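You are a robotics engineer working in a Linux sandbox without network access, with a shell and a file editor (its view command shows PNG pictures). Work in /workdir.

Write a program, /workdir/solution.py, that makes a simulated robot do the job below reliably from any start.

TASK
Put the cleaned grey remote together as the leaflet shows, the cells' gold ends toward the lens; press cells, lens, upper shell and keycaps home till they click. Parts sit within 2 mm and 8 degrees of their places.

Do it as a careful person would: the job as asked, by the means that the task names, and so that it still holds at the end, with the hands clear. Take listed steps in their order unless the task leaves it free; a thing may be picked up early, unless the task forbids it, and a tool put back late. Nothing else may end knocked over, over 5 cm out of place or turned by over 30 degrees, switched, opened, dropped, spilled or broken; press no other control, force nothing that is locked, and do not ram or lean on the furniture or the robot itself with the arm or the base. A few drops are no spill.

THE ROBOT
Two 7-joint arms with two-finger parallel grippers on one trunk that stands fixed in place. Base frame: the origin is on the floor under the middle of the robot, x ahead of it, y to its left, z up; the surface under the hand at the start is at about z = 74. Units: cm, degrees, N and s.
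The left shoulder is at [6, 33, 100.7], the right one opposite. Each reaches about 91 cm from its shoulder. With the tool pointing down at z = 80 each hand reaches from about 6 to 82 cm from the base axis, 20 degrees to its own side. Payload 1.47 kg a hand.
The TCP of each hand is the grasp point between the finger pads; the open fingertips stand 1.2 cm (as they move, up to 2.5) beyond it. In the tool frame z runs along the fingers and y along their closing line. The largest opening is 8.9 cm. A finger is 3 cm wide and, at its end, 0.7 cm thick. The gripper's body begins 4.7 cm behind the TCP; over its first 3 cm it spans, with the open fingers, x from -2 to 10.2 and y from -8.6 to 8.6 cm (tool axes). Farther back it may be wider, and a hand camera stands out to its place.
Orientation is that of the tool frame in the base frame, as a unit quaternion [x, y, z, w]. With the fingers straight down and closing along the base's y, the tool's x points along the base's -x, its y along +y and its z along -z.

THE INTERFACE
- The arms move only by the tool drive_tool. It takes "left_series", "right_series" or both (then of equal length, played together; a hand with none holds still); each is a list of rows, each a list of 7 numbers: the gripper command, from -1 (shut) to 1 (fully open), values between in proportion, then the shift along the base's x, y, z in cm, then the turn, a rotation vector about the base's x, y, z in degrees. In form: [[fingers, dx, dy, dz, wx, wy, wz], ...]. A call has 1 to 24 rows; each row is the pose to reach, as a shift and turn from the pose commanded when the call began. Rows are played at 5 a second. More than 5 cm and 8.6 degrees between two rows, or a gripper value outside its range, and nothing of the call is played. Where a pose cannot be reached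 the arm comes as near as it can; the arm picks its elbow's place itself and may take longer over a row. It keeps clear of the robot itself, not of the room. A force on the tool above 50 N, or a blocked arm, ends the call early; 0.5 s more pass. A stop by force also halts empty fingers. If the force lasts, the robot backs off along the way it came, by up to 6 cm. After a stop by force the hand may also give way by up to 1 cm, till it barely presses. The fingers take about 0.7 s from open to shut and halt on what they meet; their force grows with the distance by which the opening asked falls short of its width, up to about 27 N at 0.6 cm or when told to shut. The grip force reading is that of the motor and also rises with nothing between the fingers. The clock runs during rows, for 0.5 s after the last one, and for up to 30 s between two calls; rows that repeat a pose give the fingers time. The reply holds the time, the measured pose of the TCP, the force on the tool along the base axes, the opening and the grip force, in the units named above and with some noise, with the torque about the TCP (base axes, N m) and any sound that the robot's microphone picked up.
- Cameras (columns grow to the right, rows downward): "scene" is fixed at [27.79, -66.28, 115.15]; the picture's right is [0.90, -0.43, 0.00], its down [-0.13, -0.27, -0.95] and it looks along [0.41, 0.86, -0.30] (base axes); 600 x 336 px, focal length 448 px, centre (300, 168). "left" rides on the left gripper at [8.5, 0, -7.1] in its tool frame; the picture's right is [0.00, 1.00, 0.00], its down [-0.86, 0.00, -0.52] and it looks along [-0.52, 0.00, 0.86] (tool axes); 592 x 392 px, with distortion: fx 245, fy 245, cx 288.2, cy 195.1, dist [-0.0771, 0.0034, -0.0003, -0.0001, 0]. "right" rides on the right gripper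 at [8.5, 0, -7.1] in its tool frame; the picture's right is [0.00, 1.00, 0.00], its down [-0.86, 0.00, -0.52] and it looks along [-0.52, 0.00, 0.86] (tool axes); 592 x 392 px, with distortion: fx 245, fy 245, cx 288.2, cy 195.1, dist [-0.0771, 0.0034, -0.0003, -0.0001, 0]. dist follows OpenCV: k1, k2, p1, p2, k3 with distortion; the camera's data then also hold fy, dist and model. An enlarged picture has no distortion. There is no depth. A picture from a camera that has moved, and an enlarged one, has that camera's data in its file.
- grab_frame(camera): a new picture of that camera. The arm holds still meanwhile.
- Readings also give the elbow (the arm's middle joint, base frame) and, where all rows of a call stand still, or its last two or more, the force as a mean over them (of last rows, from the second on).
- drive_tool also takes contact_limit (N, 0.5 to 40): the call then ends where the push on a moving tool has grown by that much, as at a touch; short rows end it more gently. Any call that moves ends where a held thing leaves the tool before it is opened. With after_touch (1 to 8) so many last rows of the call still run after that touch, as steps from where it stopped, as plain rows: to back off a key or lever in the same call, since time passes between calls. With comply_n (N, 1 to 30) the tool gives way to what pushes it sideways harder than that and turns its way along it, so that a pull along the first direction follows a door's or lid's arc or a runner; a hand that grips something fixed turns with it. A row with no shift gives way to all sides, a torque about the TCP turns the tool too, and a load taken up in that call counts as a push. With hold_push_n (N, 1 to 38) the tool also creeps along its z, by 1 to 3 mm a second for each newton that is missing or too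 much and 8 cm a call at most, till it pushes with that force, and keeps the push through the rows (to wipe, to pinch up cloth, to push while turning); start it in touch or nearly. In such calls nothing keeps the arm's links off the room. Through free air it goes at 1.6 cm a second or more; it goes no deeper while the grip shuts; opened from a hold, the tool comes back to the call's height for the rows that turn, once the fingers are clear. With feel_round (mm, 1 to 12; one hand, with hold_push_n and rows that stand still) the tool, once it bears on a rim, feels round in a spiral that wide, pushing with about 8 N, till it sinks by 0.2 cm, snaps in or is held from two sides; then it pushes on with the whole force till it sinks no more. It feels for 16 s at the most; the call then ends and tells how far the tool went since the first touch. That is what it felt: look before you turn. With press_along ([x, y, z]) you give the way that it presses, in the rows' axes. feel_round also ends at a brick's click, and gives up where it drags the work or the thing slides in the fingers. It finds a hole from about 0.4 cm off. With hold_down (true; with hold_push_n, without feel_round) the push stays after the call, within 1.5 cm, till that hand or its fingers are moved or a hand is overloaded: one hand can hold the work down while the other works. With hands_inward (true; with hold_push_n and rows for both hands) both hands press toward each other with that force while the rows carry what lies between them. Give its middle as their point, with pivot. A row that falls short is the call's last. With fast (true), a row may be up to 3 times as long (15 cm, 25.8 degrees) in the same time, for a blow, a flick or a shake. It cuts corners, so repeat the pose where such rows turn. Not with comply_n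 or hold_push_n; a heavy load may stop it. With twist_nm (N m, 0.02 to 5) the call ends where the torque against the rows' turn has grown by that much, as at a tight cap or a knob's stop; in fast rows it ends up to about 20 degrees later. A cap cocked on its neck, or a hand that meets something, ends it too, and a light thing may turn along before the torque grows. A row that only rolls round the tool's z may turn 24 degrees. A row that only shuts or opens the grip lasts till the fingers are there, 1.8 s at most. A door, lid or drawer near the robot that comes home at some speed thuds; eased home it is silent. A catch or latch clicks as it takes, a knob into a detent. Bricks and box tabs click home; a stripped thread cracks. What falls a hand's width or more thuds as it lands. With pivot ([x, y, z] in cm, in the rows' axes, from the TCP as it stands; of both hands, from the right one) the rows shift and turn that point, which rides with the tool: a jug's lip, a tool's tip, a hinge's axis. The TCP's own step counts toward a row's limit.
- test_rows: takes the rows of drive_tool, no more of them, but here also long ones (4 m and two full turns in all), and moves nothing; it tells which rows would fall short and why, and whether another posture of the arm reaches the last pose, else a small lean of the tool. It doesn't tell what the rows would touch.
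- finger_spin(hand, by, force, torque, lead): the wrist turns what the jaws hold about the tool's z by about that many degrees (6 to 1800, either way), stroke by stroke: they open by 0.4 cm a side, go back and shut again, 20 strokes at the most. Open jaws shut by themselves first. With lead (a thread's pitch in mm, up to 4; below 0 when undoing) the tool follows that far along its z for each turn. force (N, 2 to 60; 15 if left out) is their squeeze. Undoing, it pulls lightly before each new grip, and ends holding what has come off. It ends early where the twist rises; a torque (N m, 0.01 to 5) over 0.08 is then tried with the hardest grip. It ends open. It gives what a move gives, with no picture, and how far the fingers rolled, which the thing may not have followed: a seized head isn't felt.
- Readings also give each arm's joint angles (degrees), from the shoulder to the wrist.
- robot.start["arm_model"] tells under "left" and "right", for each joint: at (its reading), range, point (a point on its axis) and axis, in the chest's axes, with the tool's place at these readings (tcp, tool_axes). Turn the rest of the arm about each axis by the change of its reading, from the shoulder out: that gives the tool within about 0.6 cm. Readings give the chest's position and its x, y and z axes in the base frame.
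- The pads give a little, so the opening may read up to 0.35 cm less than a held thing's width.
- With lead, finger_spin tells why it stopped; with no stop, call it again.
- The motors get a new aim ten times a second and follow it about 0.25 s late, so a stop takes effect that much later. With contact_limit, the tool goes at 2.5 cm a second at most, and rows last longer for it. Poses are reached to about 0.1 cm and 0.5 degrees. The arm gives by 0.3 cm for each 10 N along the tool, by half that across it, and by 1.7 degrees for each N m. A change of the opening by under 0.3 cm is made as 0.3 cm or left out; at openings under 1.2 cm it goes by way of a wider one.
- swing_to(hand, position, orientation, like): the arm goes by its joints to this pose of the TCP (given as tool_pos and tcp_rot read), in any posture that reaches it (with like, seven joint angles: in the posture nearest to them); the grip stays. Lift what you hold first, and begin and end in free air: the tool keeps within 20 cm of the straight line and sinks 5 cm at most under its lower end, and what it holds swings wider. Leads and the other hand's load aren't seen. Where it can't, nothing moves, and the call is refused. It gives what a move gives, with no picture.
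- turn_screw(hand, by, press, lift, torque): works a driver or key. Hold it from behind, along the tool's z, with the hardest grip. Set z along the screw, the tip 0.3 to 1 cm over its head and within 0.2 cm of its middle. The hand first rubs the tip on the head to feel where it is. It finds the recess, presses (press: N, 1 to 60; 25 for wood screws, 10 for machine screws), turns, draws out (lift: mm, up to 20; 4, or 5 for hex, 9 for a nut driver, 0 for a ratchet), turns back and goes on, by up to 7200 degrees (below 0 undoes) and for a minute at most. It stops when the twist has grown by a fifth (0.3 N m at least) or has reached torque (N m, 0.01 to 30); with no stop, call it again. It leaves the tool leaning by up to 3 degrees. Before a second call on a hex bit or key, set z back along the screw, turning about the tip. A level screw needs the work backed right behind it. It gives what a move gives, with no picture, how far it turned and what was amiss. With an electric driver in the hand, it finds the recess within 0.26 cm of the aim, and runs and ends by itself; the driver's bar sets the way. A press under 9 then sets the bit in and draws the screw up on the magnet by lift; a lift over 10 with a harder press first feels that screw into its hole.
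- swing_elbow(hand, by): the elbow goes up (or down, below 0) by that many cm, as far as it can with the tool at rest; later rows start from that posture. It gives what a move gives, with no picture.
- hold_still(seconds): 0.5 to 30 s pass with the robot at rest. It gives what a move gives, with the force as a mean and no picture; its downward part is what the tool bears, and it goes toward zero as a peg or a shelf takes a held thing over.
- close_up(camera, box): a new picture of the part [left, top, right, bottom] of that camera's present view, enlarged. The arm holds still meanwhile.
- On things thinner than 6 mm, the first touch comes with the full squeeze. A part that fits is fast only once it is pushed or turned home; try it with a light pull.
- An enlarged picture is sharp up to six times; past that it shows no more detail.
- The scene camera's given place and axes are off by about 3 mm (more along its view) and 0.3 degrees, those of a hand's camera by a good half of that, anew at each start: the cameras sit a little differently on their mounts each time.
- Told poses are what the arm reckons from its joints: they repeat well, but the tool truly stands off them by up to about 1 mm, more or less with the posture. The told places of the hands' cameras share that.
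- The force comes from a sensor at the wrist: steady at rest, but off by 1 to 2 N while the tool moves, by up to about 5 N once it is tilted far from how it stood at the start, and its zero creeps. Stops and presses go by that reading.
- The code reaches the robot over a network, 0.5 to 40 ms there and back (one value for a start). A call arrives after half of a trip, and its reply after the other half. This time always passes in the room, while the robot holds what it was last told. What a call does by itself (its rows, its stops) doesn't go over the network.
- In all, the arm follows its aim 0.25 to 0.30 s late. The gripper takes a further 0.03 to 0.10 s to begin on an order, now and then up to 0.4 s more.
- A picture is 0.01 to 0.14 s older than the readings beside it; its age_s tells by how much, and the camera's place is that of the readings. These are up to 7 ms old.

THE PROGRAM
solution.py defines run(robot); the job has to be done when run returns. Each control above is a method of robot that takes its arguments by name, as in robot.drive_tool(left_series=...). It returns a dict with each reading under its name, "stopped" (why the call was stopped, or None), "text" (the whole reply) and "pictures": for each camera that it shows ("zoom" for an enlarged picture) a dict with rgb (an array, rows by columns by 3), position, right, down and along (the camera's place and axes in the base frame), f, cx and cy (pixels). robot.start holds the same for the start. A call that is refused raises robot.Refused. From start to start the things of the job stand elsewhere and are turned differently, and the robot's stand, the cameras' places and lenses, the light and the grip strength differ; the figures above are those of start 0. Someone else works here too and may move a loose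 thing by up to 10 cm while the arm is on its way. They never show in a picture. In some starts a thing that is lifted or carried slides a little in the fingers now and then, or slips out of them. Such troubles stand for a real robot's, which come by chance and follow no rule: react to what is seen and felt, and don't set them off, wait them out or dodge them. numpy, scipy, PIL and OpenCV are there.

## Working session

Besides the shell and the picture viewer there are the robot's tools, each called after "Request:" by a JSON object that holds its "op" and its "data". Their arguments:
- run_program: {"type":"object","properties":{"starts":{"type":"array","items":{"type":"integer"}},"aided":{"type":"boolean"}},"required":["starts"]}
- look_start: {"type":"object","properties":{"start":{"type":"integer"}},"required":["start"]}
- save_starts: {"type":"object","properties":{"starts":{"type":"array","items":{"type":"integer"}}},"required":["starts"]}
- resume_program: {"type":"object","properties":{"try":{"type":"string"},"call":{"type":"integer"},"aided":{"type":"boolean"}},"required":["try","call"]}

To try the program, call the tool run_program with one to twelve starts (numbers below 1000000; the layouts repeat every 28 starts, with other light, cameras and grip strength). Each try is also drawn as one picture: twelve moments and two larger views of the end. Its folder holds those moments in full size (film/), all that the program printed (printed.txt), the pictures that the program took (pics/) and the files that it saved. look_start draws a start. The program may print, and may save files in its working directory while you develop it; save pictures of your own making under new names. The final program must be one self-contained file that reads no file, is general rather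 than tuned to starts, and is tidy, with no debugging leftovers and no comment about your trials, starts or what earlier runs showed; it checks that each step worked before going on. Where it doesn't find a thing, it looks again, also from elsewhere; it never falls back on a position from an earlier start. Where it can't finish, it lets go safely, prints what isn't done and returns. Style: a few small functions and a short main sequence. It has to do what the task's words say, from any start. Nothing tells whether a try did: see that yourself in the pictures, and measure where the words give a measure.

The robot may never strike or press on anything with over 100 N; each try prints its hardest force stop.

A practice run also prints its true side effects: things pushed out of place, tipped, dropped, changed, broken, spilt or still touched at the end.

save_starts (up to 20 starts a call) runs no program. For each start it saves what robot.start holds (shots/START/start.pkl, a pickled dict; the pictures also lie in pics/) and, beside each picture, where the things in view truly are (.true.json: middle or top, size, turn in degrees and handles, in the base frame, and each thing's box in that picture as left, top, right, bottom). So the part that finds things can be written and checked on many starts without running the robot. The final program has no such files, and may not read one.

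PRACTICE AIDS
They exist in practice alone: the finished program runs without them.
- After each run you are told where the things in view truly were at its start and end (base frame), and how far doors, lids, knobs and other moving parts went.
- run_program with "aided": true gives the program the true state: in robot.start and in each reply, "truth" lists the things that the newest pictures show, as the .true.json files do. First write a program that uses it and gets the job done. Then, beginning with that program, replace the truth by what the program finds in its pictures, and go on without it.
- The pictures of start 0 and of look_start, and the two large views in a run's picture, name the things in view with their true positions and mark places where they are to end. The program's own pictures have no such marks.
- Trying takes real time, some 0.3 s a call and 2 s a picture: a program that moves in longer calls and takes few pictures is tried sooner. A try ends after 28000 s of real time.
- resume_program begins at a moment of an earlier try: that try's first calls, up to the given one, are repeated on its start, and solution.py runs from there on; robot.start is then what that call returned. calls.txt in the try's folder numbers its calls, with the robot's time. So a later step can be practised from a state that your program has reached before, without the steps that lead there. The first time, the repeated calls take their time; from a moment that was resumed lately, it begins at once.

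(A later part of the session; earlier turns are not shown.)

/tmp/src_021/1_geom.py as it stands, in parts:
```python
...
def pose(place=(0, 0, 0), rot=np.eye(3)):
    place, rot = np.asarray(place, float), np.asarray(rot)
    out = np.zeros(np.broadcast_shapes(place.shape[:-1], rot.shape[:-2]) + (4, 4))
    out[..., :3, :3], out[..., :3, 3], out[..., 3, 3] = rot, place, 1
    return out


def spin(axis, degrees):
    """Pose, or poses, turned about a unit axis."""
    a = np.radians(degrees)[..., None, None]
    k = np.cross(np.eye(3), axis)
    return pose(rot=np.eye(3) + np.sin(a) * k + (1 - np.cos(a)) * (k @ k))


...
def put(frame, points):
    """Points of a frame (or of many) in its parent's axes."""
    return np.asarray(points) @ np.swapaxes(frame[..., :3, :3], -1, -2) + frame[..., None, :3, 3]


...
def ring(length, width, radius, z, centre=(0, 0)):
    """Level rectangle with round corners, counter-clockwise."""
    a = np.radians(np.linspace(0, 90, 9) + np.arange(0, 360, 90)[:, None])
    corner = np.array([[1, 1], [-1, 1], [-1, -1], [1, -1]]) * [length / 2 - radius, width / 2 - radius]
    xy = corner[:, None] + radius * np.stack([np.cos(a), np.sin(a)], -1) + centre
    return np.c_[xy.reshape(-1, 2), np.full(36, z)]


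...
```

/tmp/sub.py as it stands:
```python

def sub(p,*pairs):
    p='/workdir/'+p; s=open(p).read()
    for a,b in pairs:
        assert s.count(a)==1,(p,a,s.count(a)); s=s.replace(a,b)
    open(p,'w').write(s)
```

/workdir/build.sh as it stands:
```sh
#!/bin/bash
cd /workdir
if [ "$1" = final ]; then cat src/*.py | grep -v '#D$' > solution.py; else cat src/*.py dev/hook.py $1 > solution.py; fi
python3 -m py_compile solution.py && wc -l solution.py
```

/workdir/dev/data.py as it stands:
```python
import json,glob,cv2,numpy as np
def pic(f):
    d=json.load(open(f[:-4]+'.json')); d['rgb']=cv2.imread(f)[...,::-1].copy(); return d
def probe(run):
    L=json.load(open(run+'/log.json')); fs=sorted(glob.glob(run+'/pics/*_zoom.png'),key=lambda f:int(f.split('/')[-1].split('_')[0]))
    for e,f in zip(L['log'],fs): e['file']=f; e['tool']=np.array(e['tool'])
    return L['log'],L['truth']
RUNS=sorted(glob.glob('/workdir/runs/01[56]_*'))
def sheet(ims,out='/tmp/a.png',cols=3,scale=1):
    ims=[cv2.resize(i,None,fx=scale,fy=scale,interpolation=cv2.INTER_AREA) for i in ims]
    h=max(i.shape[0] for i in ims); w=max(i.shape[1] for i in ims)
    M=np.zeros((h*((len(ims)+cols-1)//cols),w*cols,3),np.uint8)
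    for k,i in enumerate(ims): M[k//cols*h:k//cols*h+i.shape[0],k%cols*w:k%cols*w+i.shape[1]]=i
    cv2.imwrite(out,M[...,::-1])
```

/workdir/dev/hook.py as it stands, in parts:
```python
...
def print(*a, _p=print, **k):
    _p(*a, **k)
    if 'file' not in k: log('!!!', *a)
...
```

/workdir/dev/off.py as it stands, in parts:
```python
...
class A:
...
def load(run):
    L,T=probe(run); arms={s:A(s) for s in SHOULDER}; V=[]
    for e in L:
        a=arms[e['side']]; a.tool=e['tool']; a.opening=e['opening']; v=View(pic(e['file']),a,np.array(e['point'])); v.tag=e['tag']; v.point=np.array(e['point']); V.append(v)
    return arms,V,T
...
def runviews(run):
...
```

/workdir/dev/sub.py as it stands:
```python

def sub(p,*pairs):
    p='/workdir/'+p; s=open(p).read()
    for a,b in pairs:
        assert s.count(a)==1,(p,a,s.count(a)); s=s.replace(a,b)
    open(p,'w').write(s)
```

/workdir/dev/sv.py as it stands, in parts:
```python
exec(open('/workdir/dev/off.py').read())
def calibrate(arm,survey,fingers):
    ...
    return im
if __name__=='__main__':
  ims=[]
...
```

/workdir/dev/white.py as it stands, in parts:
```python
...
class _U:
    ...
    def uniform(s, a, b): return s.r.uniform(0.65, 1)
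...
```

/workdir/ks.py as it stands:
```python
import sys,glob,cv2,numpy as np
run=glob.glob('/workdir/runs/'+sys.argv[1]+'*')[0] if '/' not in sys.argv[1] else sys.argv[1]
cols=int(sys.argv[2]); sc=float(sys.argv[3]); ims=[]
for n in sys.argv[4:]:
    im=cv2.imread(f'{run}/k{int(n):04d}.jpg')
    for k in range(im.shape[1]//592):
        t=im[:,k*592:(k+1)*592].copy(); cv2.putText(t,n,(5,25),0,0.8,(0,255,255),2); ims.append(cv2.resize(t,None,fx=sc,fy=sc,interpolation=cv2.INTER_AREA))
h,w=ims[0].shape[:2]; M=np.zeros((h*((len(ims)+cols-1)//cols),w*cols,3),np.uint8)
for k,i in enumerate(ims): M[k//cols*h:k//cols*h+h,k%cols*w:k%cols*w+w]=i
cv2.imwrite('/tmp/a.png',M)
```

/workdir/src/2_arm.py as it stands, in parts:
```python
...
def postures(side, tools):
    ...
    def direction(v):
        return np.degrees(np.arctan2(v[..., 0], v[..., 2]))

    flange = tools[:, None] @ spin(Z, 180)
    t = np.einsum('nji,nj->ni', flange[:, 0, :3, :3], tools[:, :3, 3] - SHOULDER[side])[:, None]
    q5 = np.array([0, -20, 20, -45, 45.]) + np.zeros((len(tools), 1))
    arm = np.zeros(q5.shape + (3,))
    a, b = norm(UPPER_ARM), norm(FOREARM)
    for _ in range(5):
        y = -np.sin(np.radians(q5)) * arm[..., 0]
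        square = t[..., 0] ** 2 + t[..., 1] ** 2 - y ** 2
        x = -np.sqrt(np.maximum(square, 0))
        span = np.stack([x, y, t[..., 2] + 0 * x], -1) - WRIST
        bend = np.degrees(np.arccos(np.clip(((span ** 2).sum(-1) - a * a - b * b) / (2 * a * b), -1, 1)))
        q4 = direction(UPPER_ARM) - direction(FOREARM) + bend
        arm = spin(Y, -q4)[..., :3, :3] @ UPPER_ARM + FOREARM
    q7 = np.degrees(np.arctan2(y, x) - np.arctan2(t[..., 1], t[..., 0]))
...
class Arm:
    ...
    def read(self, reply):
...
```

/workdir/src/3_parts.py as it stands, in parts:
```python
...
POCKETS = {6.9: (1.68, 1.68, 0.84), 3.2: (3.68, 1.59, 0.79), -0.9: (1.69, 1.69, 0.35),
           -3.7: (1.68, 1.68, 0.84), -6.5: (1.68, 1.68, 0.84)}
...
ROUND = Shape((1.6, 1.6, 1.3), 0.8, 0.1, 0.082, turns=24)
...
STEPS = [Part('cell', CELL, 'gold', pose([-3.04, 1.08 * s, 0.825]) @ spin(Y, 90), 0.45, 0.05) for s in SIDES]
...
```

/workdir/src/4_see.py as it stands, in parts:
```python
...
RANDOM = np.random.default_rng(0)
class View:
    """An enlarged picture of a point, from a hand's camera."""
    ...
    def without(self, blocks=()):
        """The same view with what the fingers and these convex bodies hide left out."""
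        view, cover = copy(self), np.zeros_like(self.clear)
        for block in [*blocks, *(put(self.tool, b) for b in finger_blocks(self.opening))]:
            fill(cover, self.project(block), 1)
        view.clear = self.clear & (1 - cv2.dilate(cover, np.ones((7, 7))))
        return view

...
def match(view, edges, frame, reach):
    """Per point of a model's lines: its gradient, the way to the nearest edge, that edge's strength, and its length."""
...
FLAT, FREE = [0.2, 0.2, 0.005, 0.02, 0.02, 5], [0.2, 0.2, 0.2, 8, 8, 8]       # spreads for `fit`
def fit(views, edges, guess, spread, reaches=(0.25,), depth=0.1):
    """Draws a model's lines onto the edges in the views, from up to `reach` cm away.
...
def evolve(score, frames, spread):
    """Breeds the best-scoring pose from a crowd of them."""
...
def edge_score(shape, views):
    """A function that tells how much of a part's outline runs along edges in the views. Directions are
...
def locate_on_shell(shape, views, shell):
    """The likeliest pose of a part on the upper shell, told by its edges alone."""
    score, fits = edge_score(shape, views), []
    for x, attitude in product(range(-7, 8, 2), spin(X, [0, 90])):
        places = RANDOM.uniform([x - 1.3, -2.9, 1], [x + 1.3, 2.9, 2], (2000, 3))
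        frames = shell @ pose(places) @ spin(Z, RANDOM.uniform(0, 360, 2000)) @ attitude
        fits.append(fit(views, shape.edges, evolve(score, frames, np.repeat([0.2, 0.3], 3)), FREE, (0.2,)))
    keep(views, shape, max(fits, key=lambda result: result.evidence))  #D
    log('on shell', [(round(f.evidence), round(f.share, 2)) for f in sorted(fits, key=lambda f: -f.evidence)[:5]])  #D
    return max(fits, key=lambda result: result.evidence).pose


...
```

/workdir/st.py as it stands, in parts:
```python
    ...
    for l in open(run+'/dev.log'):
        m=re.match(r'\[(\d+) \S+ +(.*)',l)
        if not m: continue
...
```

Request:
{"op": "run_program", "data": {"starts": [201,208,210,212,216], "aided": true}}

```text
start 201: the program ran to its end; ended at 1274 s after 1012 calls; force stops 0; side effects: none; picture: runs/028_start201/film.png
truly, at the start (base frame, cm): green circuit board middle [57.0, 28.0, 75.7], turned -90.0 degrees; cream key mat middle [57.0, 36.0, 75.7], turned -90.0 degrees; black and gold cell middle [66.0, -13.8, 75.4], turned -86.0 degrees; black and gold cell middle [73.2, -25.3, 74.5], turned 121.0 degrees; dark red lens middle [54.3, -20.4, 75.3], turned -145.0 degrees; upper remote shell middle [57.0, 19.8, 75.6], turned -90.0 degrees; round red keycap middle [49.0, -2.5, 75.5], turned -90.0 degrees; round black keycap middle [54.0, -6.5, 75.5], turned -90.0 degrees; long blue keycap middle [63.0, 2.0, 75.5], turned -90.0 degrees; long green keycap middle [66.5, -2.7, 75.5], turned -49.0 degrees; square orange keycap middle [49.0, -11.0, 75.5], turned -90.0 degrees; square yellow keycap middle [54.0, 2.0, 75.5], turned -90.0 degrees; round white keycap middle [49.0, 2.0, 75.5], turned -90.0 degrees; round white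 keycap middle [58.2, -2.0, 75.5], turned -90.0 degrees; round white keycap middle [54.5, -11.0, 75.5], turned -90.0 degrees; round white keycap middle [63.1, -7.9, 75.5], turned 141.0 degrees
truly, at the end (base frame, cm): green circuit board middle [56.9, 10.1, 76.5], turned -90.0 degrees; cream key mat middle [56.9, 10.0, 76.7], turned -90.0 degrees; black and gold cell middle [54.0, 11.1, 75.7], turned -90.0 degrees; black and gold cell middle [54.0, 8.9, 75.7], turned 90.0 degrees; dark red lens middle [65.4, 10.0, 75.6], turned -90.0 degrees; upper remote shell middle [57.0, 10.0, 76.9], turned -90.0 degrees; round red keycap middle [63.9, 11.4, 77.9], turned -64.0 degrees; round black keycap middle [63.9, 8.6, 77.9], turned -75.0 degrees; long blue keycap middle [60.2, 11.4, 77.9], turned -90.0 degrees; long green keycap middle [60.2, 8.6, 77.9], turned -89.0 degrees; square orange keycap middle [56.1, 11.4, 77.9], turned 0.0 degrees; square yellow keycap middle [56.1, 8.6, 77.9], turned -91.0 degrees; round white keycap middle [53.3, 11.4, 77.9], turned -176.0 degrees; round white keycap middle [50.5, 8.7, 77.9], turned 107.0 degrees; round white keycap middle [53.3, 8.6, 77.9], turned 4.0 degrees; round white keycap middle [50.5, 11.5, 77.9], turned 126.0 degrees
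white keycap: it slipped out of the fingers
white keycap: it slipped out of the fingers
white keycap: it slipped out of the fingers
white keycap: it slipped out of the fingers
seated 16 calls 1011 robot s 1274 real s 1657

start 208: the program ran to its end; ended at 1213 s after 940 calls; force stops 0; side effects: none; picture: runs/028_start208/film.png
truly, at the start (base frame, cm): green circuit board middle [62.0, 33.0, 75.7], turned -90.0 degrees; cream key mat middle [62.0, 41.0, 75.7], turned -90.0 degrees; black and gold cell middle [71.3, -9.2, 75.4], turned 92.0 degrees; black and gold cell middle [53.3, -15.4, 75.4], turned 5.0 degrees; dark red lens middle [56.4, -15.1, 75.3], turned 105.0 degrees; upper remote shell middle [62.0, 24.8, 75.6], turned -90.0 degrees; round red keycap middle [54.0, 2.5, 75.5], turned -90.0 degrees; round black keycap middle [59.0, -1.5, 75.5], turned -90.0 degrees; long blue keycap middle [66.9, 3.6, 75.5], turned -167.0 degrees; long green keycap middle [70.8, 3.6, 75.5], turned -153.0 degrees; square orange keycap middle [54.0, -6.0, 75.5], turned -90.0 degrees; square yellow keycap middle [59.0, 7.0, 75.5], turned -90.0 degrees; round white keycap middle [54.0, 7.0, 75.5], turned -90.0 degrees; round white keycap middle [63.2, 3.0, 75.5], turned -90.0 degrees; round white keycap middle [59.5, -6.0, 75.5], turned -90.0 degrees; round white keycap middle [72.6, -2.0, 75.5], turned 118.0 degrees
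truly, at the end (base frame, cm): green circuit board middle [62.0, 15.0, 76.5], turned -90.0 degrees; cream key mat middle [61.9, 15.0, 76.7], turned -90.0 degrees; black and gold cell middle [59.0, 16.1, 75.7], turned -90.0 degrees; black and gold cell middle [59.0, 13.9, 75.7], turned -90.0 degrees; dark red lens middle [70.4, 15.0, 75.6], turned 90.0 degrees; upper remote shell middle [62.0, 15.0, 76.9], turned -90.0 degrees; round red keycap middle [68.9, 16.4, 77.9], turned -81.0 degrees; round black keycap middle [68.9, 13.6, 77.9], turned -77.0 degrees; long blue keycap middle [65.2, 16.4, 77.9], turned -90.0 degrees; long green keycap middle [65.2, 13.6, 77.9], turned -90.0 degrees; square orange keycap middle [61.1, 16.4, 77.9], turned -90.0 degrees; square yellow keycap middle [61.1, 13.6, 77.9], turned -90.0 degrees; round white keycap middle [55.5, 13.6, 77.9], turned -73.0 degrees; round white keycap middle [58.3, 16.4, 77.9], turned -22.0 degrees; round white keycap middle [55.5, 16.4, 77.9], turned 69.0 degrees; round white keycap middle [58.3, 13.6, 77.9], turned -108.0 degrees
lens: it slipped out of the fingers
white keycap: it slipped out of the fingers
white keycap: it slipped out of the fingers
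white keycap: it slipped out of the fingers
white keycap: it slipped out of the fingers
seated 16 calls 939 robot s 1213 real s 1527

start 210: the program ran to its end; ended at 1748 s after 1384 calls; force stops 0; side effects: none; picture: runs/028_start210/film.png
truly, at the start (base frame, cm): green circuit board middle [62.0, 23.0, 75.7], turned -90.0 degrees; cream key mat middle [62.0, 31.0, 75.7], turned -90.0 degrees; black and gold cell middle [71.2, -25.6, 75.4], turned -2.0 degrees; black and gold cell middle [65.2, -24.0, 75.4], turned 131.0 degrees; dark red lens middle [72.1, -19.4, 75.3], turned 51.0 degrees; upper remote shell middle [62.0, 14.8, 75.6], turned -90.0 degrees; round red keycap middle [54.0, -7.5, 75.5], turned -90.0 degrees; round black keycap middle [59.0, -11.5, 75.5], turned -90.0 degrees; long blue keycap middle [73.2, -8.2, 75.5], turned -10.0 degrees; long green keycap middle [53.9, -24.9, 75.5], turned 3.0 degrees; square orange keycap middle [54.0, -16.0, 75.5], turned -90.0 degrees; square yellow keycap middle [59.0, -3.0, 75.5], turned -90.0 degrees; round white keycap middle [54.0, -3.0, 75.5], turned -90.0 degrees; round white keycap middle [63.2, -7.0, 75.5], turned -90.0 degrees; round white keycap middle [59.5, -16.0, 75.5], turned -90.0 degrees; round white keycap middle [67.9, -19.6, 75.5], turned -86.0 degrees
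truly, at the end (base frame, cm): green circuit board middle [62.0, 5.0, 76.5], turned -90.0 degrees; cream key mat middle [62.0, 5.0, 76.7], turned -90.0 degrees; black and gold cell middle [59.0, 3.9, 75.7], turned -90.0 degrees; black and gold cell middle [59.0, 6.1, 75.7], turned -90.0 degrees; dark red lens middle [70.4, 5.0, 75.6], turned 90.0 degrees; upper remote shell middle [62.0, 5.0, 76.9], turned -90.0 degrees; round red keycap middle [68.9, 6.4, 77.9], turned -67.0 degrees; round black keycap middle [68.9, 3.6, 77.9], turned -85.0 degrees; long blue keycap middle [65.2, 6.4, 77.9], turned 90.0 degrees; long green keycap middle [65.2, 3.6, 77.9], turned 89.0 degrees; square orange keycap middle [61.1, 6.4, 77.9], turned -90.0 degrees; square yellow keycap middle [61.1, 3.6, 77.9], turned -90.0 degrees; round white keycap middle [58.3, 6.5, 77.9], turned 15.0 degrees; round white keycap middle [49.1, -9.1, 74.7], turned 122.0 degrees; round white keycap middle [59.5, 4.9, 78.2], turned -85.0 degrees; round white keycap middle [42.4, 0.0, 74.7], turned -176.0 degrees
white keycap: it slipped out of the fingers
white keycap: it does not go into its seat
white keycap: it slipped out of the fingers
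white keycap: it does not go into its seat
white keycap: it does not go into its seat
white keycap: it does not go into its seat
white keycap: it slipped out of the fingers
white keycap: it does not go into its seat
white keycap: it does not go into its seat
white keycap: it does not go into its seat
the white keycap cannot be fitted; not done: white keycap, white keycap, white keycap
seated 13 calls 1384 robot s 1748 real s 2283

start 212: the program ran to its end; ended at 1853 s after 1474 calls; force stops 0; side effects: none; picture: runs/028_start212/film.png
truly, at the start (base frame, cm): green circuit board middle [62.0, 13.0, 75.7], turned -90.0 degrees; cream key mat middle [62.0, 21.0, 75.7], turned -90.0 degrees; black and gold cell middle [57.7, -33.2, 75.4], turned -143.0 degrees; black and gold cell middle [70.2, -12.3, 75.4], turned -46.0 degrees; dark red lens middle [52.8, -35.9, 75.3], turned 153.0 degrees; upper remote shell middle [62.0, 4.8, 75.6], turned -90.0 degrees; round red keycap middle [54.0, -17.5, 75.5], turned -90.0 degrees; round black keycap middle [59.0, -21.5, 75.5], turned -90.0 degrees; long blue keycap middle [71.8, -17.4, 75.5], turned -117.0 degrees; long green keycap middle [73.3, -29.4, 75.5], turned 82.0 degrees; square orange keycap middle [54.0, -26.0, 75.5], turned -90.0 degrees; square yellow keycap middle [59.0, -13.0, 75.5], turned -90.0 degrees; round white keycap middle [54.0, -13.0, 75.5], turned -90.0 degrees; round white keycap middle [63.2, -17.0, 75.5], turned -90.0 degrees; round white keycap middle [59.5, -26.0, 75.5], turned -90.0 degrees; round white keycap middle [66.0, -34.3, 75.5], turned -157.0 degrees
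truly, at the end (base frame, cm): green circuit board middle [62.0, -5.0, 76.5], turned -90.0 degrees; cream key mat middle [61.9, -4.9, 76.7], turned -90.0 degrees; black and gold cell middle [59.0, -6.1, 75.7], turned -90.0 degrees; dark red lens middle [70.4, -5.0, 75.6], turned 90.0 degrees; upper remote shell middle [62.0, -5.0, 76.9], turned -90.0 degrees; round red keycap middle [68.9, -3.6, 77.9], turned -93.0 degrees; round black keycap middle [68.9, -6.4, 77.9], turned -77.0 degrees; long blue keycap middle [65.2, -3.6, 77.9], turned -90.0 degrees; long green keycap middle [65.2, -6.4, 77.9], turned 90.0 degrees; square orange keycap middle [61.1, -3.6, 77.9], turned -90.0 degrees; square yellow keycap middle [61.1, -6.4, 77.9], turned -90.0 degrees; round white keycap middle [58.3, -6.4, 77.9], turned -34.0 degrees; round white keycap middle [58.3, -3.6, 77.9], turned -149.0 degrees; round white keycap middle [55.5, -3.6, 77.9], turned -151.0 degrees; round white keycap middle [31.4, -48.6, 74.8], turned 83.0 degrees; lower remote shell middle [62.0, -5.0, 75.9], turned -90.0 degrees
white keycap: it slipped out of the fingers
white keycap: it slipped out of the fingers
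white keycap: it slipped out of the fingers
white keycap: it slipped out of the fingers
white keycap: it slipped out of the fingers
white keycap: it slipped out of the fingers
something white: it lies out of reach
a part is nowhere to be seen; not done: white keycap
seated 15 calls 1473 robot s 1853 real s 2255

start 216: the program ran to its end; ended at 1716 s after 1337 calls; force stops 0; side effects: none; picture: runs/028_start216/film.png
truly, at the start (base frame, cm): green circuit board middle [62.0, 28.0, 75.7], turned -90.0 degrees; cream key mat middle [62.0, 36.0, 75.7], turned -90.0 degrees; black and gold cell middle [72.1, -12.3, 75.4], turned 24.0 degrees; black and gold cell middle [50.9, -20.0, 75.4], turned 75.0 degrees; dark red lens middle [59.3, -19.4, 75.3], turned -144.0 degrees; upper remote shell middle [62.0, 19.8, 75.6], turned -90.0 degrees; round red keycap middle [54.0, -2.5, 75.5], turned -90.0 degrees; round black keycap middle [59.0, -6.5, 75.5], turned -90.0 degrees; long blue keycap middle [68.0, 2.0, 75.5], turned -90.0 degrees; long green keycap middle [65.1, -20.1, 75.5], turned 134.0 degrees; square orange keycap middle [54.0, -11.0, 75.5], turned -90.0 degrees; square yellow keycap middle [59.0, 2.0, 75.5], turned -90.0 degrees; round white keycap middle [54.0, 2.0, 75.5], turned -90.0 degrees; round white keycap middle [63.2, -2.0, 75.5], turned -90.0 degrees; round white keycap middle [59.5, -11.0, 75.5], turned -90.0 degrees; round white keycap middle [72.7, -4.9, 75.5], turned -36.0 degrees
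truly, at the end (base frame, cm): green circuit board middle [62.0, 10.0, 76.5], turned -90.0 degrees; cream key mat middle [62.0, 10.0, 76.7], turned -90.0 degrees; black and gold cell middle [59.0, 11.1, 75.7], turned -90.0 degrees; dark red lens middle [70.4, 10.0, 75.6], turned -90.0 degrees; upper remote shell middle [62.0, 10.0, 76.9], turned -90.0 degrees; round red keycap middle [68.9, 11.4, 77.9], turned -75.0 degrees; round black keycap middle [68.9, 8.6, 77.9], turned -73.0 degrees; long blue keycap middle [65.2, 11.4, 77.9], turned -90.0 degrees; long green keycap middle [65.2, 8.6, 77.9], turned 90.0 degrees; square orange keycap middle [61.1, 11.4, 77.9], turned -90.0 degrees; square yellow keycap middle [61.1, 8.6, 77.9], turned -90.0 degrees; round white keycap middle [58.3, 11.4, 77.9], turned 20.0 degrees; round white keycap middle [55.5, 11.4, 77.9], turned 6.0 degrees; round white keycap middle [58.3, 8.6, 77.9], turned -10.0 degrees; round white keycap middle [55.5, 8.6, 77.9], turned -129.0 degrees; lower remote shell middle [62.0, 10.0, 75.9], turned -90.0 degrees
white keycap: it slipped out of the fingers
white keycap: it slipped out of the fingers
white keycap: it slipped out of the fingers
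white keycap: it slipped out of the fingers
white keycap: it slipped out of the fingers
seated 16 calls 1334 robot s 1716 real s 2157
```

```bash
cd /workdir && grep -E "\] remote" runs/028_start201/dev.log | head -4 | cut -c1-60; grep truth runs/028_start201/dev.log | head -3; python3 ks.py 028_start201 3 0.7 $(grep -E "\] remote" runs/028_start201/dev.log | sed -n '3,4p' | sed 's/\[\([0-9]*\) .*/\1/'); for s in 210 212; do echo == $s; sed -n '/INJECT white/,$p' runs/028_start$s/dev.log | grep -E "INJECT|!!!|on shell|truth|  at|PLAN|short|HOME|thud" | sed 's/np.float64//g; s/  */ /g; s/ [0-9]*s\]/]/; s/white keycap//; s/round//' | cut -c1-130 | head -75; done
```

```text
[66 60s] remote [ 0.01 -0.02  0.  ] [ 0.    0.   -0.02] q 0.
[109 114s] remote [ 0.   -0.04  0.  ] [-0.    0.   -0.06] q 
[158 181s] remote [ 0.02 -0.1   0.  ] [-0.   -0.   -0.15] q 
[195 228s] remote [ 0.01 -0.08  0.  ] [-0.   -0.    0.07] q 
[62 54s]    truth black and gold cell [66.0, -13.8, 75.4] err [-0.03  0.02  0.02] tilt 0 90
[105 108s]    truth black and gold cell [73.2, -25.3, 74.5] err [-0.07  0.01  0.02] tilt 147 90
[146 160s]    truth round red keycap [49.0, -2.5, 75.5] err [0.   0.02 0.05] tilt 0 0
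== 210
[585] !!! INJECT  0.94 [-3.21 -0.01 6.39] yaw 165
[587] !!! : it slipped out of the fingers
[597] on shell [(52, (0.57)), (52, (0.57)), (31, (0.54)), (29, (0.59)), (26, (0.61))]
[614] truth   [54.0, -3.0, 75.5] err [ 0.05 -0.03 0.05] tilt 0 0
[614] PLAN  right cost -0.5 w 1.6 direct True [0.6 0. 2.42] tilts 0 0
[633] short 1.13 rest 0
[639] short 1.13 rest 0
[647] short 0.37 rest 0
[652] short 1.13 rest 0
[659] short 0.39 rest 0
[660] !!! : it does not go into its seat
[674] truth   [42.9, -9.1, 74.7] err [ 0.11 0.03 -0.05] tilt 0 0
[674] PLAN  right cost -0.8 w 1.6 direct True [1. 0. 2.42] tilts 0 0
[692] short 1.09 rest 0
[697] short 1.1 rest 0
[702] short 0.08 rest 0
[716] HOME 
[722] truth   [67.9, -19.6, 75.5] err [ 0.06 -0. 0.05] tilt 0 0
[722] PLAN  right cost -0.2 w 1.6 direct True [-0. 0. 2.42] tilts 0 0
[737] !!! INJECT  0.90 [-2.36 -3.44 6.41] yaw 166
[739] !!! : it slipped out of the fingers
[757] truth   [63.2, -7.0, 75.5] err [ 0.05 -0.02 0.05] tilt 0 0
[757] PLAN  right cost 1.4 w 1.6 direct True [-0. 0. 2.42] tilts 0 0
[777] short 1.12 rest 0
[785] short 1.16 rest 0
[790] short 1.12 rest 0
[795] short 1.17 rest 0
[800] short 1.18 rest 0
[801] !!! : it does not go into its seat
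[815] truth   [42.9, -9.0, 74.7] err [ 0.06 -0.01 -0.05] tilt 0 0
[815] PLAN  right cost -3.7 w 1.6 direct True [-1. 0. 2.57] tilts 0 0
[836] short 1.02 rest 0
[841] short 1.03 rest 0
[849] short 1.07 rest 0
[855] short 1.06 rest 0
[861] short 1.05 rest 0
[862] !!! : it does not go into its seat
[879] truth   [40.0, -12.0, 74.7] err [ 0.04 0.01 -0.05] tilt 0 0
[879] PLAN  right cost -12.2 w 1.6 direct True [1. 0. 2.57] tilts 0 0
[900] short 0.99 rest 0
[908] short 0.97 rest 0
[915] short 1.03 rest 0
[922] short 1.02 rest 0
[927] short 1.01 rest 0
[928] !!! : it does not go into its seat
[933] !!! : it slipped out of the fingers
[940] truth   [42.7, -12.1, 74.7] err [ 0.1 -0.01 -0.05] tilt 0 0
[940] !!! DRAG white [ 42.8 -12.11 74.65] [ 2.5 -0. 0. ]
[1000] truth   [59.4, -7.5, 75.5] err [0.08 0.03 0.05] tilt 0 0
[1000] PLAN  right cost -11.3 w 1.6 direct True [1. 0. 2.65] tilts 8 8
[1020] short 1.08 rest 0
[1025] short 1.11 rest 0
[1033] short 1.09 rest 0
[1040] short 1.18 rest 0
[1045] short 1.09 rest 0
[1046] !!! : it does not go into its seat
[1063] truth   [40.0, -0.1, 74.7] err [ 0.02 0.05 -0.05] tilt 0 0
[1063] PLAN  right cost -33.6 w 1.6 direct True [-1.2 0. 2.8] tilts 0 0
[1083] short 0.73 rest 0
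[1088] short 0.78 rest 0
[1093] short 0.76 rest 0
[1098] short 0.78 rest 0
[1106] short 0.79 rest 0
[1107] !!! : it does not go into its seat
[1122] truth   [40.0, 0.0, 74.7] err [ 0.04 -0.01 -0.05] tilt 0 0
[1122] !!! DRAG white [40.04 -0.01 74.65] [ 2.45 -0.49 0. ]
[1141] truth   [42.4, -0.5, 74.7] err [ 0.03 0.01 -0.05] tilt 0 0
[1141] !!! DRAG white [42.43 -0.49 74.65] [ 2.5 -0. 0. ]
[1157] truth   [44.8, -0.6, 74.7] err [ 0.06 0.05 -0.05] tilt 0 0
[1157] !!! DRAG white [44.86 -0.55 74.65] [ 2.45 -0.49 0. ]
[1174] truth   [47.2, -1.1, 74.7] err [ 0.05 0.03 -0.05] tilt 0 0
[1174] PLAN  right cost -9.8 w 1.6 direct True [-1. 0. 2.57] tilts 0 0
[1195] short 0.91 rest 0
[1200] short 0.91 rest 0
[1205] short 0.92 rest 0
== 212
[588] !!! INJECT  0.90 [-3.08 0.22 6.28] yaw 164
[590] !!! : it slipped out of the fingers
[600] on shell [(201, (0.83)), (199, (0.82)), (31, (0.58)), (8, (0.5)), (5, (0.5))]
[606] truth   [59.4, -7.0, 78.2] err [ 0. -0.18 -0. ] tilt 180 180
[606] PLAN  left cost 25.6 w 1.6 direct False [-0.6 0. 2.42] tilts 7 62
[622] !!! : it slipped out of the fingers
[631] truth   [42.9, -18.2, 74.6] err [ 0. -0.04 0.05] tilt 180 180
[631] PLAN  left cost 21.4 w 1.6 direct False [-0.6 0. 2.35] tilts 7 62
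[658] truth   [42.7, -20.5, 74.8] err [ 0. -0.05 0. ] tilt 90 90
[658] PLAN  left cost 14.0 w 1.6 direct False [-1. 0. 2.05] tilts 0 62
[686] truth   [42.7, -20.4, 74.7] err [-0.05 -0.01 -0.05] tilt 0 0
[686] PLAN  left cost -5.0 w 1.6 direct True [-0. 0. 2.42] tilts 0 0
[709] short 0.05 rest 0
[725] HOME 
[731] truth   [59.5, -26.0, 75.5] err [-0. 0.01 0.05] tilt 0 0
[731] PLAN  right cost 0.5 w 1.6 direct True [-0. 0. 2.42] tilts 0 0
[747] !!! INJECT  0.98 [-3.67 -1.84 6.51] yaw 165
[749] !!! : it slipped out of the fingers
[759] on shell [(121, (0.79)), (120, (0.79)), (33, (0.71)), (32, (0.6)), (30, (0.58))]
[765] truth   [58.3, -3.0, 79.2] err [ 0.07 -0.19 -0.07] tilt 180 180
[765] PLAN  right cost 22.2 w 1.6 direct False [-0.6 0. 2.35] tilts 30 56
[793] truth   [42.8, 12.1, 74.8] err [ 0.06 -0.05 -0. ] tilt 90 90
[793] PLAN  right cost 12.7 w 1.6 direct False [-1.2 0. 2.05] tilts 0 62
[819] truth   [42.5, 14.6, 74.7] err [ 0.07 -0.09 -0.05] tilt 0 0
[819] PLAN  right cost 3.4 w 1.6 direct True [0.6 0. 2.42] tilts 0 0
[832] !!! : it slipped out of the fingers
[839] truth   [46.0, 6.6, 74.6] err [ 0.12 -0.09 0.05] tilt 180 180
[839] PLAN  right cost 20.3 w 1.6 direct False [-0.6 0. 2.5] tilts 15 59
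[865] truth   [42.7, 11.9, 74.8] err [ 0.11 -0.07 0. ] tilt 90 90
[865] PLAN  right cost 12.5 w 1.6 direct False [-1.2 0. 2.05] tilts 0 62
[931] truth   [54.0, -13.0, 75.5] err [-0.01 -0.01 0.05] tilt 0 0
[931] PLAN  left cost -1.0 w 1.6 direct True [-1. 0. 2.42] tilts 0 0
[949] short 0.07 rest 0
[967] HOME 
[975] truth   [66.0, -34.3, 75.5] err [-0.03 -0.01 0.05] tilt 0 0
[975] PLAN  right cost 0.5 w 1.6 direct True [-0. 0. 2.42] tilts 0 0
[991] !!! INJECT  0.85 [-3.82 -2.71 6.16] yaw 168
[993] !!! : it slipped out of the fingers
[1003] on shell [(30, (0.61)), (18, (0.55)), (14, (0.55)), (12, (0.51)), (12, (0.51))]
[1018] truth   [42.7, 14.7, 74.7] err [ 0.14 -0.13 -0.05] tilt 0 0
[1018] PLAN  left cost -0.1 w 1.6 direct True [1. 0. 2.42] tilts 0 0
[1041] short 0.04 rest 0
[1059] HOME 
[1107] truth   [58.4, -12.8, 75.5] err [ 0.08 -0.07 0.05] tilt 0 0
[1107] PLAN  right cost -0.2 w 1.6 direct True [-0. 0. 2.42] tilts 0 0
[1121] !!! INJECT  0.95 [-6.31 -1.73 6.46] yaw 164
[1123] !!! : it slipped out of the fingers
[1133] on shell [(46, (0.66)), (25, (0.69)), (23, (0.53)), (23, (0.53)), (22, (0.53))]
[1192] on shell [(57, (0.73)), (53, (0.72)), (41, (0.63)), (30, (0.62)), (25, (0.6))]
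[1212] on shell [(52, (0.74)), (49, (0.68)), (46, (0.71)), (36, (0.63)), (33, (0.61))]
[1237] on shell [(49, (0.68)), (46, (0.7)), (45, (0.66)), (41, (0.65)), (39, (0.66))]
[1315] on shell [(45, (0.66)), (37, (0.61)), (36, (0.65)), (35, (0.6)), (34, (0.62))]
[1333] on shell [(50, (0.71)), (49, (0.69)), (47, (0.67)), (36, (0.63)), (34, (0.64))]
[1351] on shell [(34, (0.64)), (23, (0.63)), (23, (0.59)), (17, (0.57)), (15, (0.55))]
[1423] !!! something white: it lies out of reach
[1432] on shell [(57, (0.73)), (39, (0.68)), (39, (0.65)), (38, (0.76)), (32, (0.64))]
[1450] on shell [(44, (0.65)), (37, (0.68)), (30, (0.63)), (28, (0.62)), (18, (0.57))]
[1466] !!! a part is nowhere to be seen; not done: 
[1473] !!! seated 15 calls 1473 robot s 1853 real s 2255
```

View /tmp/a.png

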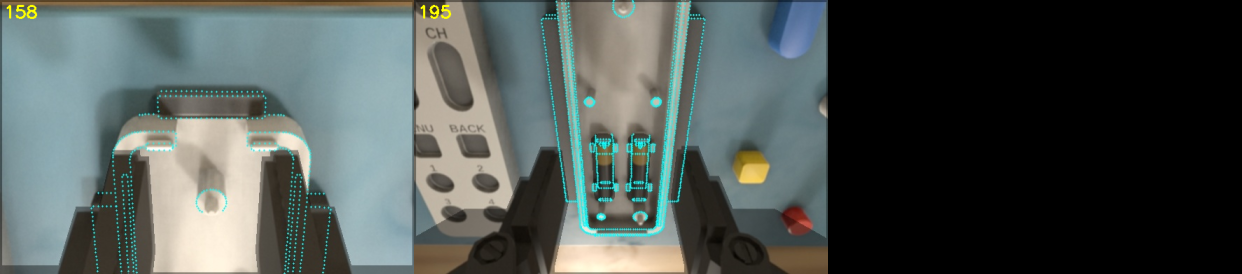

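```bash
cd /workdir && sed -n '/INJECT white/,$p' runs/028_start210/dev.log | head -8 | cut -c1-150; ls runs/028_start210 | grep -E "k0(59|60)"; python3 ks.py 028_start210 3 0.75 597 $(ls runs/028_start210 | grep -E "k060" | head -1 | tr -dc 0-9); for s in 201 208 216; do echo == $s; sed -n '/INJECT white/,$p' runs/028_start$s/dev.log | grep -E -A3 "on shell" | grep -E "on shell|truth|small" | sed 's/np.float64//g; s/  */ /g; s/ [0-9]*s\]/]/; s/white keycap//; s/round//' | cut -c1-110 | head -30; done
```

```text
[585 725s] !!! INJECT white keycap 0.94 [-3.21 -0.01  6.39] yaw 165
[587 729s] !!! white keycap: it slipped out of the fingers
[597 740s] on shell [(52, np.float64(0.57)), (52, np.float64(0.57)), (31, np.float64(0.54)), (29, np.float64(0.59)), (26, np.float64(0.61))]
[603 747s] small white [1.6 1.6 1.3] n 2 tilt 34 q 0.50 ev 40 40
[606 751s] small white [1.6 1.6 1.3] n 3 tilt 134 q 0.48 ev 37 35
[614 760s] small white [1.6 1.6 1.3] n 2 tilt 0 q 0.94 ev 305 229
[614 760s]    truth round white keycap [54.0, -3.0, 75.5] err [ 0.05 -0.03  0.05] tilt 0 0
[614 760s] PLAN white keycap right cost -0.5 w 1.6 direct True [0.6  0.   2.42] tilts 0 0
k0597.jpg
k0606.jpg
== 201
[596] on shell [(181, (0.75)), (180, (0.75)), (24, (0.53)), (21, (0.52)), (13, (0.53))]
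[602] small white [1.6 1.6 1.3] n 2 tilt 18 q 0.85 ev 268 201
[602] truth   [53.2, 11.4, 78.0] err [-0.03 -0.07 0.05] tilt 18 18
[669] on shell [(43, (0.65)), (12, (0.52)), (11, (0.53)), (7, (0.51)), (5, (0.5))]
[675] small white [1.6 1.6 1.3] n 2 tilt 98 q 0.33 ev 5 0
[678] small white [1.6 1.6 1.3] n 3 tilt 92 q 0.29 ev -17 -21
[684] small white [1.6 1.6 1.3] n 2 tilt 0 q 0.89 ev 308 238
[753] on shell [(54, (0.73)), (39, (0.65)), (10, (0.52)), (9, (0.51)), (8, (0.51))]
[759] small white [1.6 1.6 1.3] n 2 tilt 90 q 0.80 ev 29 18
[762] small white [1.6 1.6 1.3] n 3 tilt 90 q 0.58 ev 16 15
[765] small white [1.6 1.6 1.3] n 4 tilt 68 q 0.37 ev -21 -32
[966] on shell [(210, (0.79)), (207, (0.79)), (36, (0.65)), (34, (0.65)), (30, (0.54))]
[972] small white [1.6 1.6 1.3] n 2 tilt 0 q 0.90 ev 291 223
[972] truth   [51.1, 8.1, 78.2] err [ 0.02 -0.01 0.1 ] tilt 0 0
== 208
[606] on shell [(184, (0.75)), (46, (0.57)), (43, (0.65)), (42, (0.65)), (36, (0.55))]
[612] small white [1.6 1.6 1.3] n 2 tilt 0 q 0.90 ev 284 209
[612] truth   [58.8, 15.3, 78.2] err [-0. -0.08 0.05] tilt 0 0
[680] on shell [(178, (0.77)), (178, (0.77)), (66, (0.59)), (64, (0.59)), (24, (0.61))]
[686] small white [1.6 1.6 1.3] n 2 tilt 112 q 0.89 ev 253 189
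[686] truth   [58.5, 13.5, 78.2] err [ 0. -0.01 -0.02] tilt 112 112
[815] on shell [(117, (0.67)), (114, (0.66)), (54, (0.69)), (44, (0.66)), (41, (0.66))]
[821] small white [1.6 1.6 1.3] n 2 tilt 71 q 0.84 ev 248 186
[821] truth   [55.5, 13.4, 78.1] err [0.04 0.02 0.03] tilt 71 71
[913] on shell [(102, (0.67)), (102, (0.66)), (55, (0.73)), (53, (0.71)), (49, (0.69))]
[919] small white [1.6 1.6 1.3] n 2 tilt 1 q 0.72 ev 221 173
[919] truth   [55.5, 13.6, 78.0] err [ 0.03 -0.04 -0.03] tilt 0 1
== 216
[612] on shell [(136, (0.71)), (125, (0.7)), (34, (0.54)), (29, (0.59)), (28, (0.54))]
[618] small white [1.6 1.6 1.3] n 2 tilt 74 q 0.87 ev 248 201
[618] truth   [58.1, 11.4, 78.1] err [-0.03 -0.05 0.01] tilt 74 74
[693] on shell [(77, (0.61)), (74, (0.61)), (43, (0.56)), (39, (0.66)), (37, (0.67))]
[699] small white [1.6 1.6 1.3] n 2 tilt 90 q 0.24 ev -15 -15
[704] small white [1.6 1.6 1.3] n 3 tilt 105 q 0.30 ev 31 25
[710] small white [1.6 1.6 1.3] n 2 tilt 0 q 0.93 ev 321 239
[850] on shell [(76, (0.6)), (34, (0.64)), (31, (0.66)), (31, (0.65)), (29, (0.59))]
[856] small white [1.6 1.6 1.3] n 2 tilt 129 q 0.25 ev 26 25
[859] small white [1.6 1.6 1.3] n 3 tilt 45 q 0.29 ev 12 12
[867] small white [1.6 1.6 1.3] n 2 tilt 0 q 0.91 ev 321 242
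[1152] on shell [(44, (0.66)), (31, (0.61)), (29, (0.65)), (26, (0.66)), (24, (0.53))]
[1158] small white [1.6 1.6 1.3] n 2 tilt 88 q 0.27 ev -24 -27
[1161] small white [1.6 1.6 1.3] n 3 tilt 90 q 0.25 ev -52 -53
[1169] small white [1.6 1.6 1.3] n 2 tilt 11 q 0.21 ev 157 155
```

View /tmp/a.png

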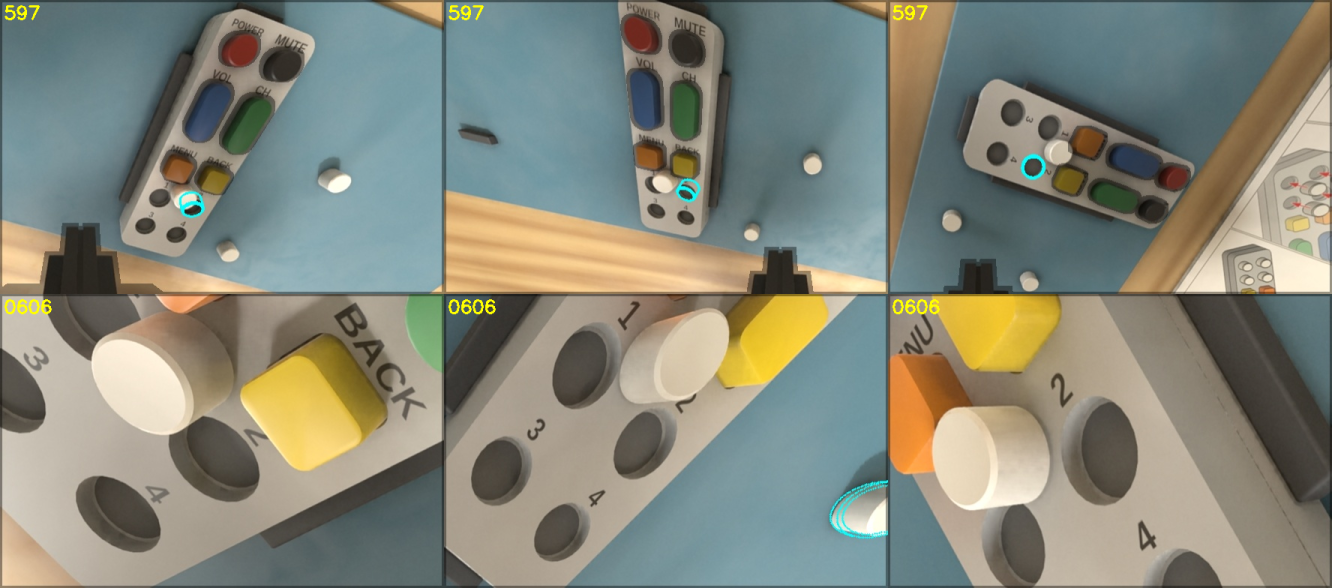

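```bash
cd /workdir && cat > /tmp/w3.py <<'EOF'
exec(open('/workdir/dev/off.py').read())
import re,os
if not os.path.exists('/tmp/onshell.pkl'):
  D=[]
  for d in sorted(glob.glob('/workdir/runs/028_*')):
    V=runviews(d.split('/')[-1]); k=0; remote=None
    for l in open(d+'/dev.log'):
        m=re.match(r'\[(\d+) \S+ +(.*)',l); n,b=int(m[1]),m[2]
        if b.startswith('at ') and remote is None: remote=pose([float(x) for x in b[b.index('[')+1:b.index(']')].split()])
        if b.startswith('HOME'): k+=1
        if b.startswith('on shell'):
            i=V.ns.index(n); vs=[V[j] for j in V.ns[i-2:i+1]]
            seats=[(remote@p.seat)[:3,3] for p in STEPS[12:k]]
            T={tuple(t['centre']) for v in vs for t in v.truth if 'white' in t['name'] and t['centre'][2]>77.5 and all(norm(t['centre']-s)>0.3 for s in seats)}
            if T: D.append((d[-3:]+f':{n}',[dict(v.__dict__,arm=None,camera=v.arm.camera,gain=v.arm.gain) for v in vs],remote,k,list(T)))
  pickle.dump(D,open('/tmp/onshell.pkl','wb'))
D=pickle.load(open('/tmp/onshell.pkl','rb'))
def mk(d):
    v=View.__new__(View); v.__dict__.update(d); v.arm=A('x'); v.arm.camera=d['camera']; v.arm.gain=d['gain']; return v
def trial(name,fn):
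    out=[]; t0=time.time()
    for tag,vs,remote,k,T in D:
        vs=[mk(v).without([put(remote@p.seat,p.shape.points) for p in STEPS[6:k]]) for v in vs]
        e=[min(norm(fn(ROUND,vs,remote@STEPS[5].seat)[:3,3]-t) for t in T) for _ in range(2)]
        out.append(f'{tag}:'+''.join('.' if x<0.4 else 'X' for x in e))
    print(name,f'{(time.time()-t0)/len(D)/2:.1f}s',' '.join(out),flush=True)
def variant(mask,floor,ys):
  def f(shape, views, shell):
    rims=[put(shell,ring(*POCKETS[x],0.75,(x,y))) for x in POCKETS for y in (1.4,-1.4)]
    edge, fits = edge_score(shape, [v.without(rims) for v in views] if mask else views), []
    score=lambda fr: edge(fr)-floor*np.maximum(0,shell[2,3]+0.95-fr[:,2,3])
    for x, (y0,y1), attitude in product(range(-7, 8, 2), ys, spin(X, [0, 90])):
        n=2000//len(ys)
        places = RANDOM.uniform([x - 1.3, y0, 1], [x + 1.3, y1, 2], (n, 3))
        frames = shell @ pose(places) @ spin(Z, RANDOM.uniform(0, 360, n)) @ attitude
        fits.append(fit(views, shape.edges, evolve(score, frames, np.repeat([0.2, 0.3], 3)), FREE, (0.2,)))
    return max(fits, key=lambda result: result.evidence).pose
  return f
if __name__=='__main__':
    one=[(-2.9,2.9)]; two=[(-2.9,0),(0,2.9)]
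    for a in ([(0,0,one),(1,0,one),(0,30,one)] if sys.argv[1]=='a' else [(1,30,one),(1,30,two)]): trial(str(a[:2])+str(len(a[2])),variant(*a))
EOF
export OMP_NUM_THREADS=1; python3 -c "
import sys; sys.argv=['x','c']; __name__='x'
exec(open('/tmp/w3.py').read()); print(len(D))"; (python3 /tmp/w3.py a & python3 /tmp/w3.py b; wait)
```

```text
10
(1, 30)1 1.5s 201:596:.. 201:966:.. 208:606:.. 208:680:.. 208:815:XX 208:913:XX 210:597:XX 212:600:.. 212:759:.. 216:612:XX
(0, 0)1 1.5s 201:596:.. 201:966:.. 208:606:.. 208:680:.. 208:815:.X 208:913:.. 210:597:.. 212:600:.. 212:759:.X 216:612:..
(1, 0)1 1.5s 201:596:.. 201:966:.. 208:606:.. 208:680:.. 208:815:XX 208:913:XX 210:597:XX 212:600:.. 212:759:.. 216:612:XX
(1, 30)2 2.3s 201:596:.. 201:966:.. 208:606:.. 208:680:.. 208:815:XX 208:913:XX 210:597:XX 212:600:.. 212:759:.. 216:612:XX
(0, 30)1 1.5s 201:596:.. 201:966:.. 208:606:.. 208:680:.. 208:815:.. 208:913:.. 210:597:.. 212:600:.. 212:759:X. 216:612:..
```

```bash
cd /workdir && cat > /tmp/w4.py <<'EOF'
import sys; arg=sys.argv[1]; __name__='x'
exec(open('/tmp/w3.py').read().replace('range(2)','range(5)').replace('/len(D)/2','/len(D)/5'))
def variant(floor,xs,ys,n,sp):
  def f(shape, views, shell):
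    edge, fits = edge_score(shape, views), []
    score=lambda fr: edge(fr)-floor*np.maximum(0,shell[2,3]+0.95-fr[:,2,3])
    for x, y, attitude in product(xs, ys, spin(X, [0, 90])):
        places = [x,y,1.5]+RANDOM.uniform(-1,1,(n,3))*sp
        frames = shell @ pose(places) @ spin(Z, RANDOM.uniform(0, 360, n)) @ attitude
        fits.append(fit(views, shape.edges, evolve(score, frames, np.repeat([0.2, 0.3], 3)), FREE, (0.2,)))
    return max(fits, key=lambda result: result.evidence).pose
  return f
L=[(30,range(-7,8,2),(-1.4,1.4),2000,[1.3,1.6,.5]),(0,range(-7,8,2),(-1.8,0,1.8),1000,[1.2,1.1,.5])] if arg=='a' else [(30,range(-7,8,2),(-1.8,0,1.8),1000,[1.2,1.1,.5]),(30,range(-7,8,2),(-1.8,0,1.8),300,[1.2,1.1,.5])]
for a in L: trial(str(a),variant(*a))
EOF
export OMP_NUM_THREADS=1; (python3 /tmp/w4.py a & python3 /tmp/w4.py b; wait)
```

```text
(30, range(-7, 8, 2), (-1.4, 1.4), 2000, [1.3, 1.6, 0.5]) 3.4s 201:596:..... 201:966:..... 208:606:..... 208:680:..... 208:815:..... 208:913:..... 210:597:...X. 212:600:..... 212:759:..... 216:612:.....
(30, range(-7, 8, 2), (-1.8, 0, 1.8), 1000, [1.2, 1.1, 0.5]) 3.9s 201:596:..... 201:966:..... 208:606:..... 208:680:..... 208:815:..... 208:913:..... 210:597:X.X.X 212:600:..... 212:759:..... 216:612:.....
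(30, range(-7, 8, 2), (-1.8, 0, 1.8), 300, [1.2, 1.1, 0.5]) 3.1s 201:596:..... 201:966:..... 208:606:..... 208:680:..... 208:815:..... 208:913:..... 210:597:X.X.. 212:600:..... 212:759:..... 216:612:.....
(0, range(-7, 8, 2), (-1.8, 0, 1.8), 1000, [1.2, 1.1, 0.5]) 3.8s 201:596:..... 201:966:..... 208:606:..... 208:680:..... 208:815:..... 208:913:..... 210:597:....X 212:600:..... 212:759:..... 216:612:.....
```

```bash
cd /workdir && cat > /tmp/e.py <<'EOF'
exec(open('dev/sub.py').read())
sub('src/4_see.py',
('''    score, fits = edge_score(shape, views), []
    for x, attitude in product(range(-7, 8, 2), spin(X, [0, 90])):
        places = RANDOM.uniform([x - 1.3, -2.9, 1], [x + 1.3, 2.9, 2], (2000, 3))
''','''    def score(frames):
        return on_edges(frames) - 30 * np.maximum(0, shell[2, 3] + 0.95 - frames[:, 2, 3])     # not sunk into it

    on_edges, fits = edge_score(shape, views), []
    for x, y, attitude in product(range(-7, 8, 2), (-1.4, 1.4), spin(X, [0, 90])):
        places = [x, y, 1.5] + RANDOM.uniform(-1, 1, (2000, 3)) * [1.3, 1.6, 0.5]
'''))
EOF
python3 /tmp/e.py; grep -n "def locate_on_shell" -A16 src/4_see.py; sed -n '/INJECT white/,$p' runs/028_start212/dev.log | grep -E "spots|reach" | sed 's/  */ /g' | cut -c1-250
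```

```text
308:def locate_on_shell(shape, views, shell):
309-    """The likeliest pose of a part on the upper shell, told by its edges alone."""
310-    def score(frames):
311-        return on_edges(frames) - 30 * np.maximum(0, shell[2, 3] + 0.95 - frames[:, 2, 3])     # not sunk into it
312-
313-    on_edges, fits = edge_score(shape, views), []
314-    for x, y, attitude in product(range(-7, 8, 2), (-1.4, 1.4), spin(X, [0, 90])):
315-        places = [x, y, 1.5] + RANDOM.uniform(-1, 1, (2000, 3)) * [1.3, 1.6, 0.5]
316-        frames = shell @ pose(places) @ spin(Z, RANDOM.uniform(0, 360, 2000)) @ attitude
317-        fits.append(fit(views, shape.edges, evolve(score, frames, np.repeat([0.2, 0.3], 3)), FREE, (0.2,)))
318-    keep(views, shape, max(fits, key=lambda result: result.evidence))  #D
319-    log('on shell', [(round(f.evidence), round(f.share, 2)) for f in sorted(fits, key=lambda f: -f.evidence)[:5]])  #D
320-    return max(fits, key=lambda result: result.evidence).pose
321-
322-
323-def at_rest(views, shape, frame):
324-    """A fitted pose, made quite flat where it nearly is."""
[923 1174s] spots black[49.7 4.5]1.2 white[ 53.9 -13.2]0.1 white[ 66. -34.4]0.2 white[42.7 14.8]1.8
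[1099 1396s] spots black[49.7 4.9]1.7 white[ 58.5 -12.9]0.3
[1183 1490s] spots 
[1284 1608s] spots black[49.7 4.6]1.4 black[95.7 54. ]8.6 white[89.3 53.9]6.8 white[68.6 -1.6]2.2
[1402 1753s] spots black[49.8 4.3]1.0 black[50. -5.]2.1 black[80.2 54. ]7.8 black[95.8 54. ]9.2 white[88.3 54.1]7.5 white[68.8 -1.8]1.2
[1423 1783s] !!! something white: it lies out of reach
```

```bash
cd /workdir && ./build.sh && rm -rf /tmp/src_028 && cp -r src /tmp/src_028
```

```text
1505 solution.py
```

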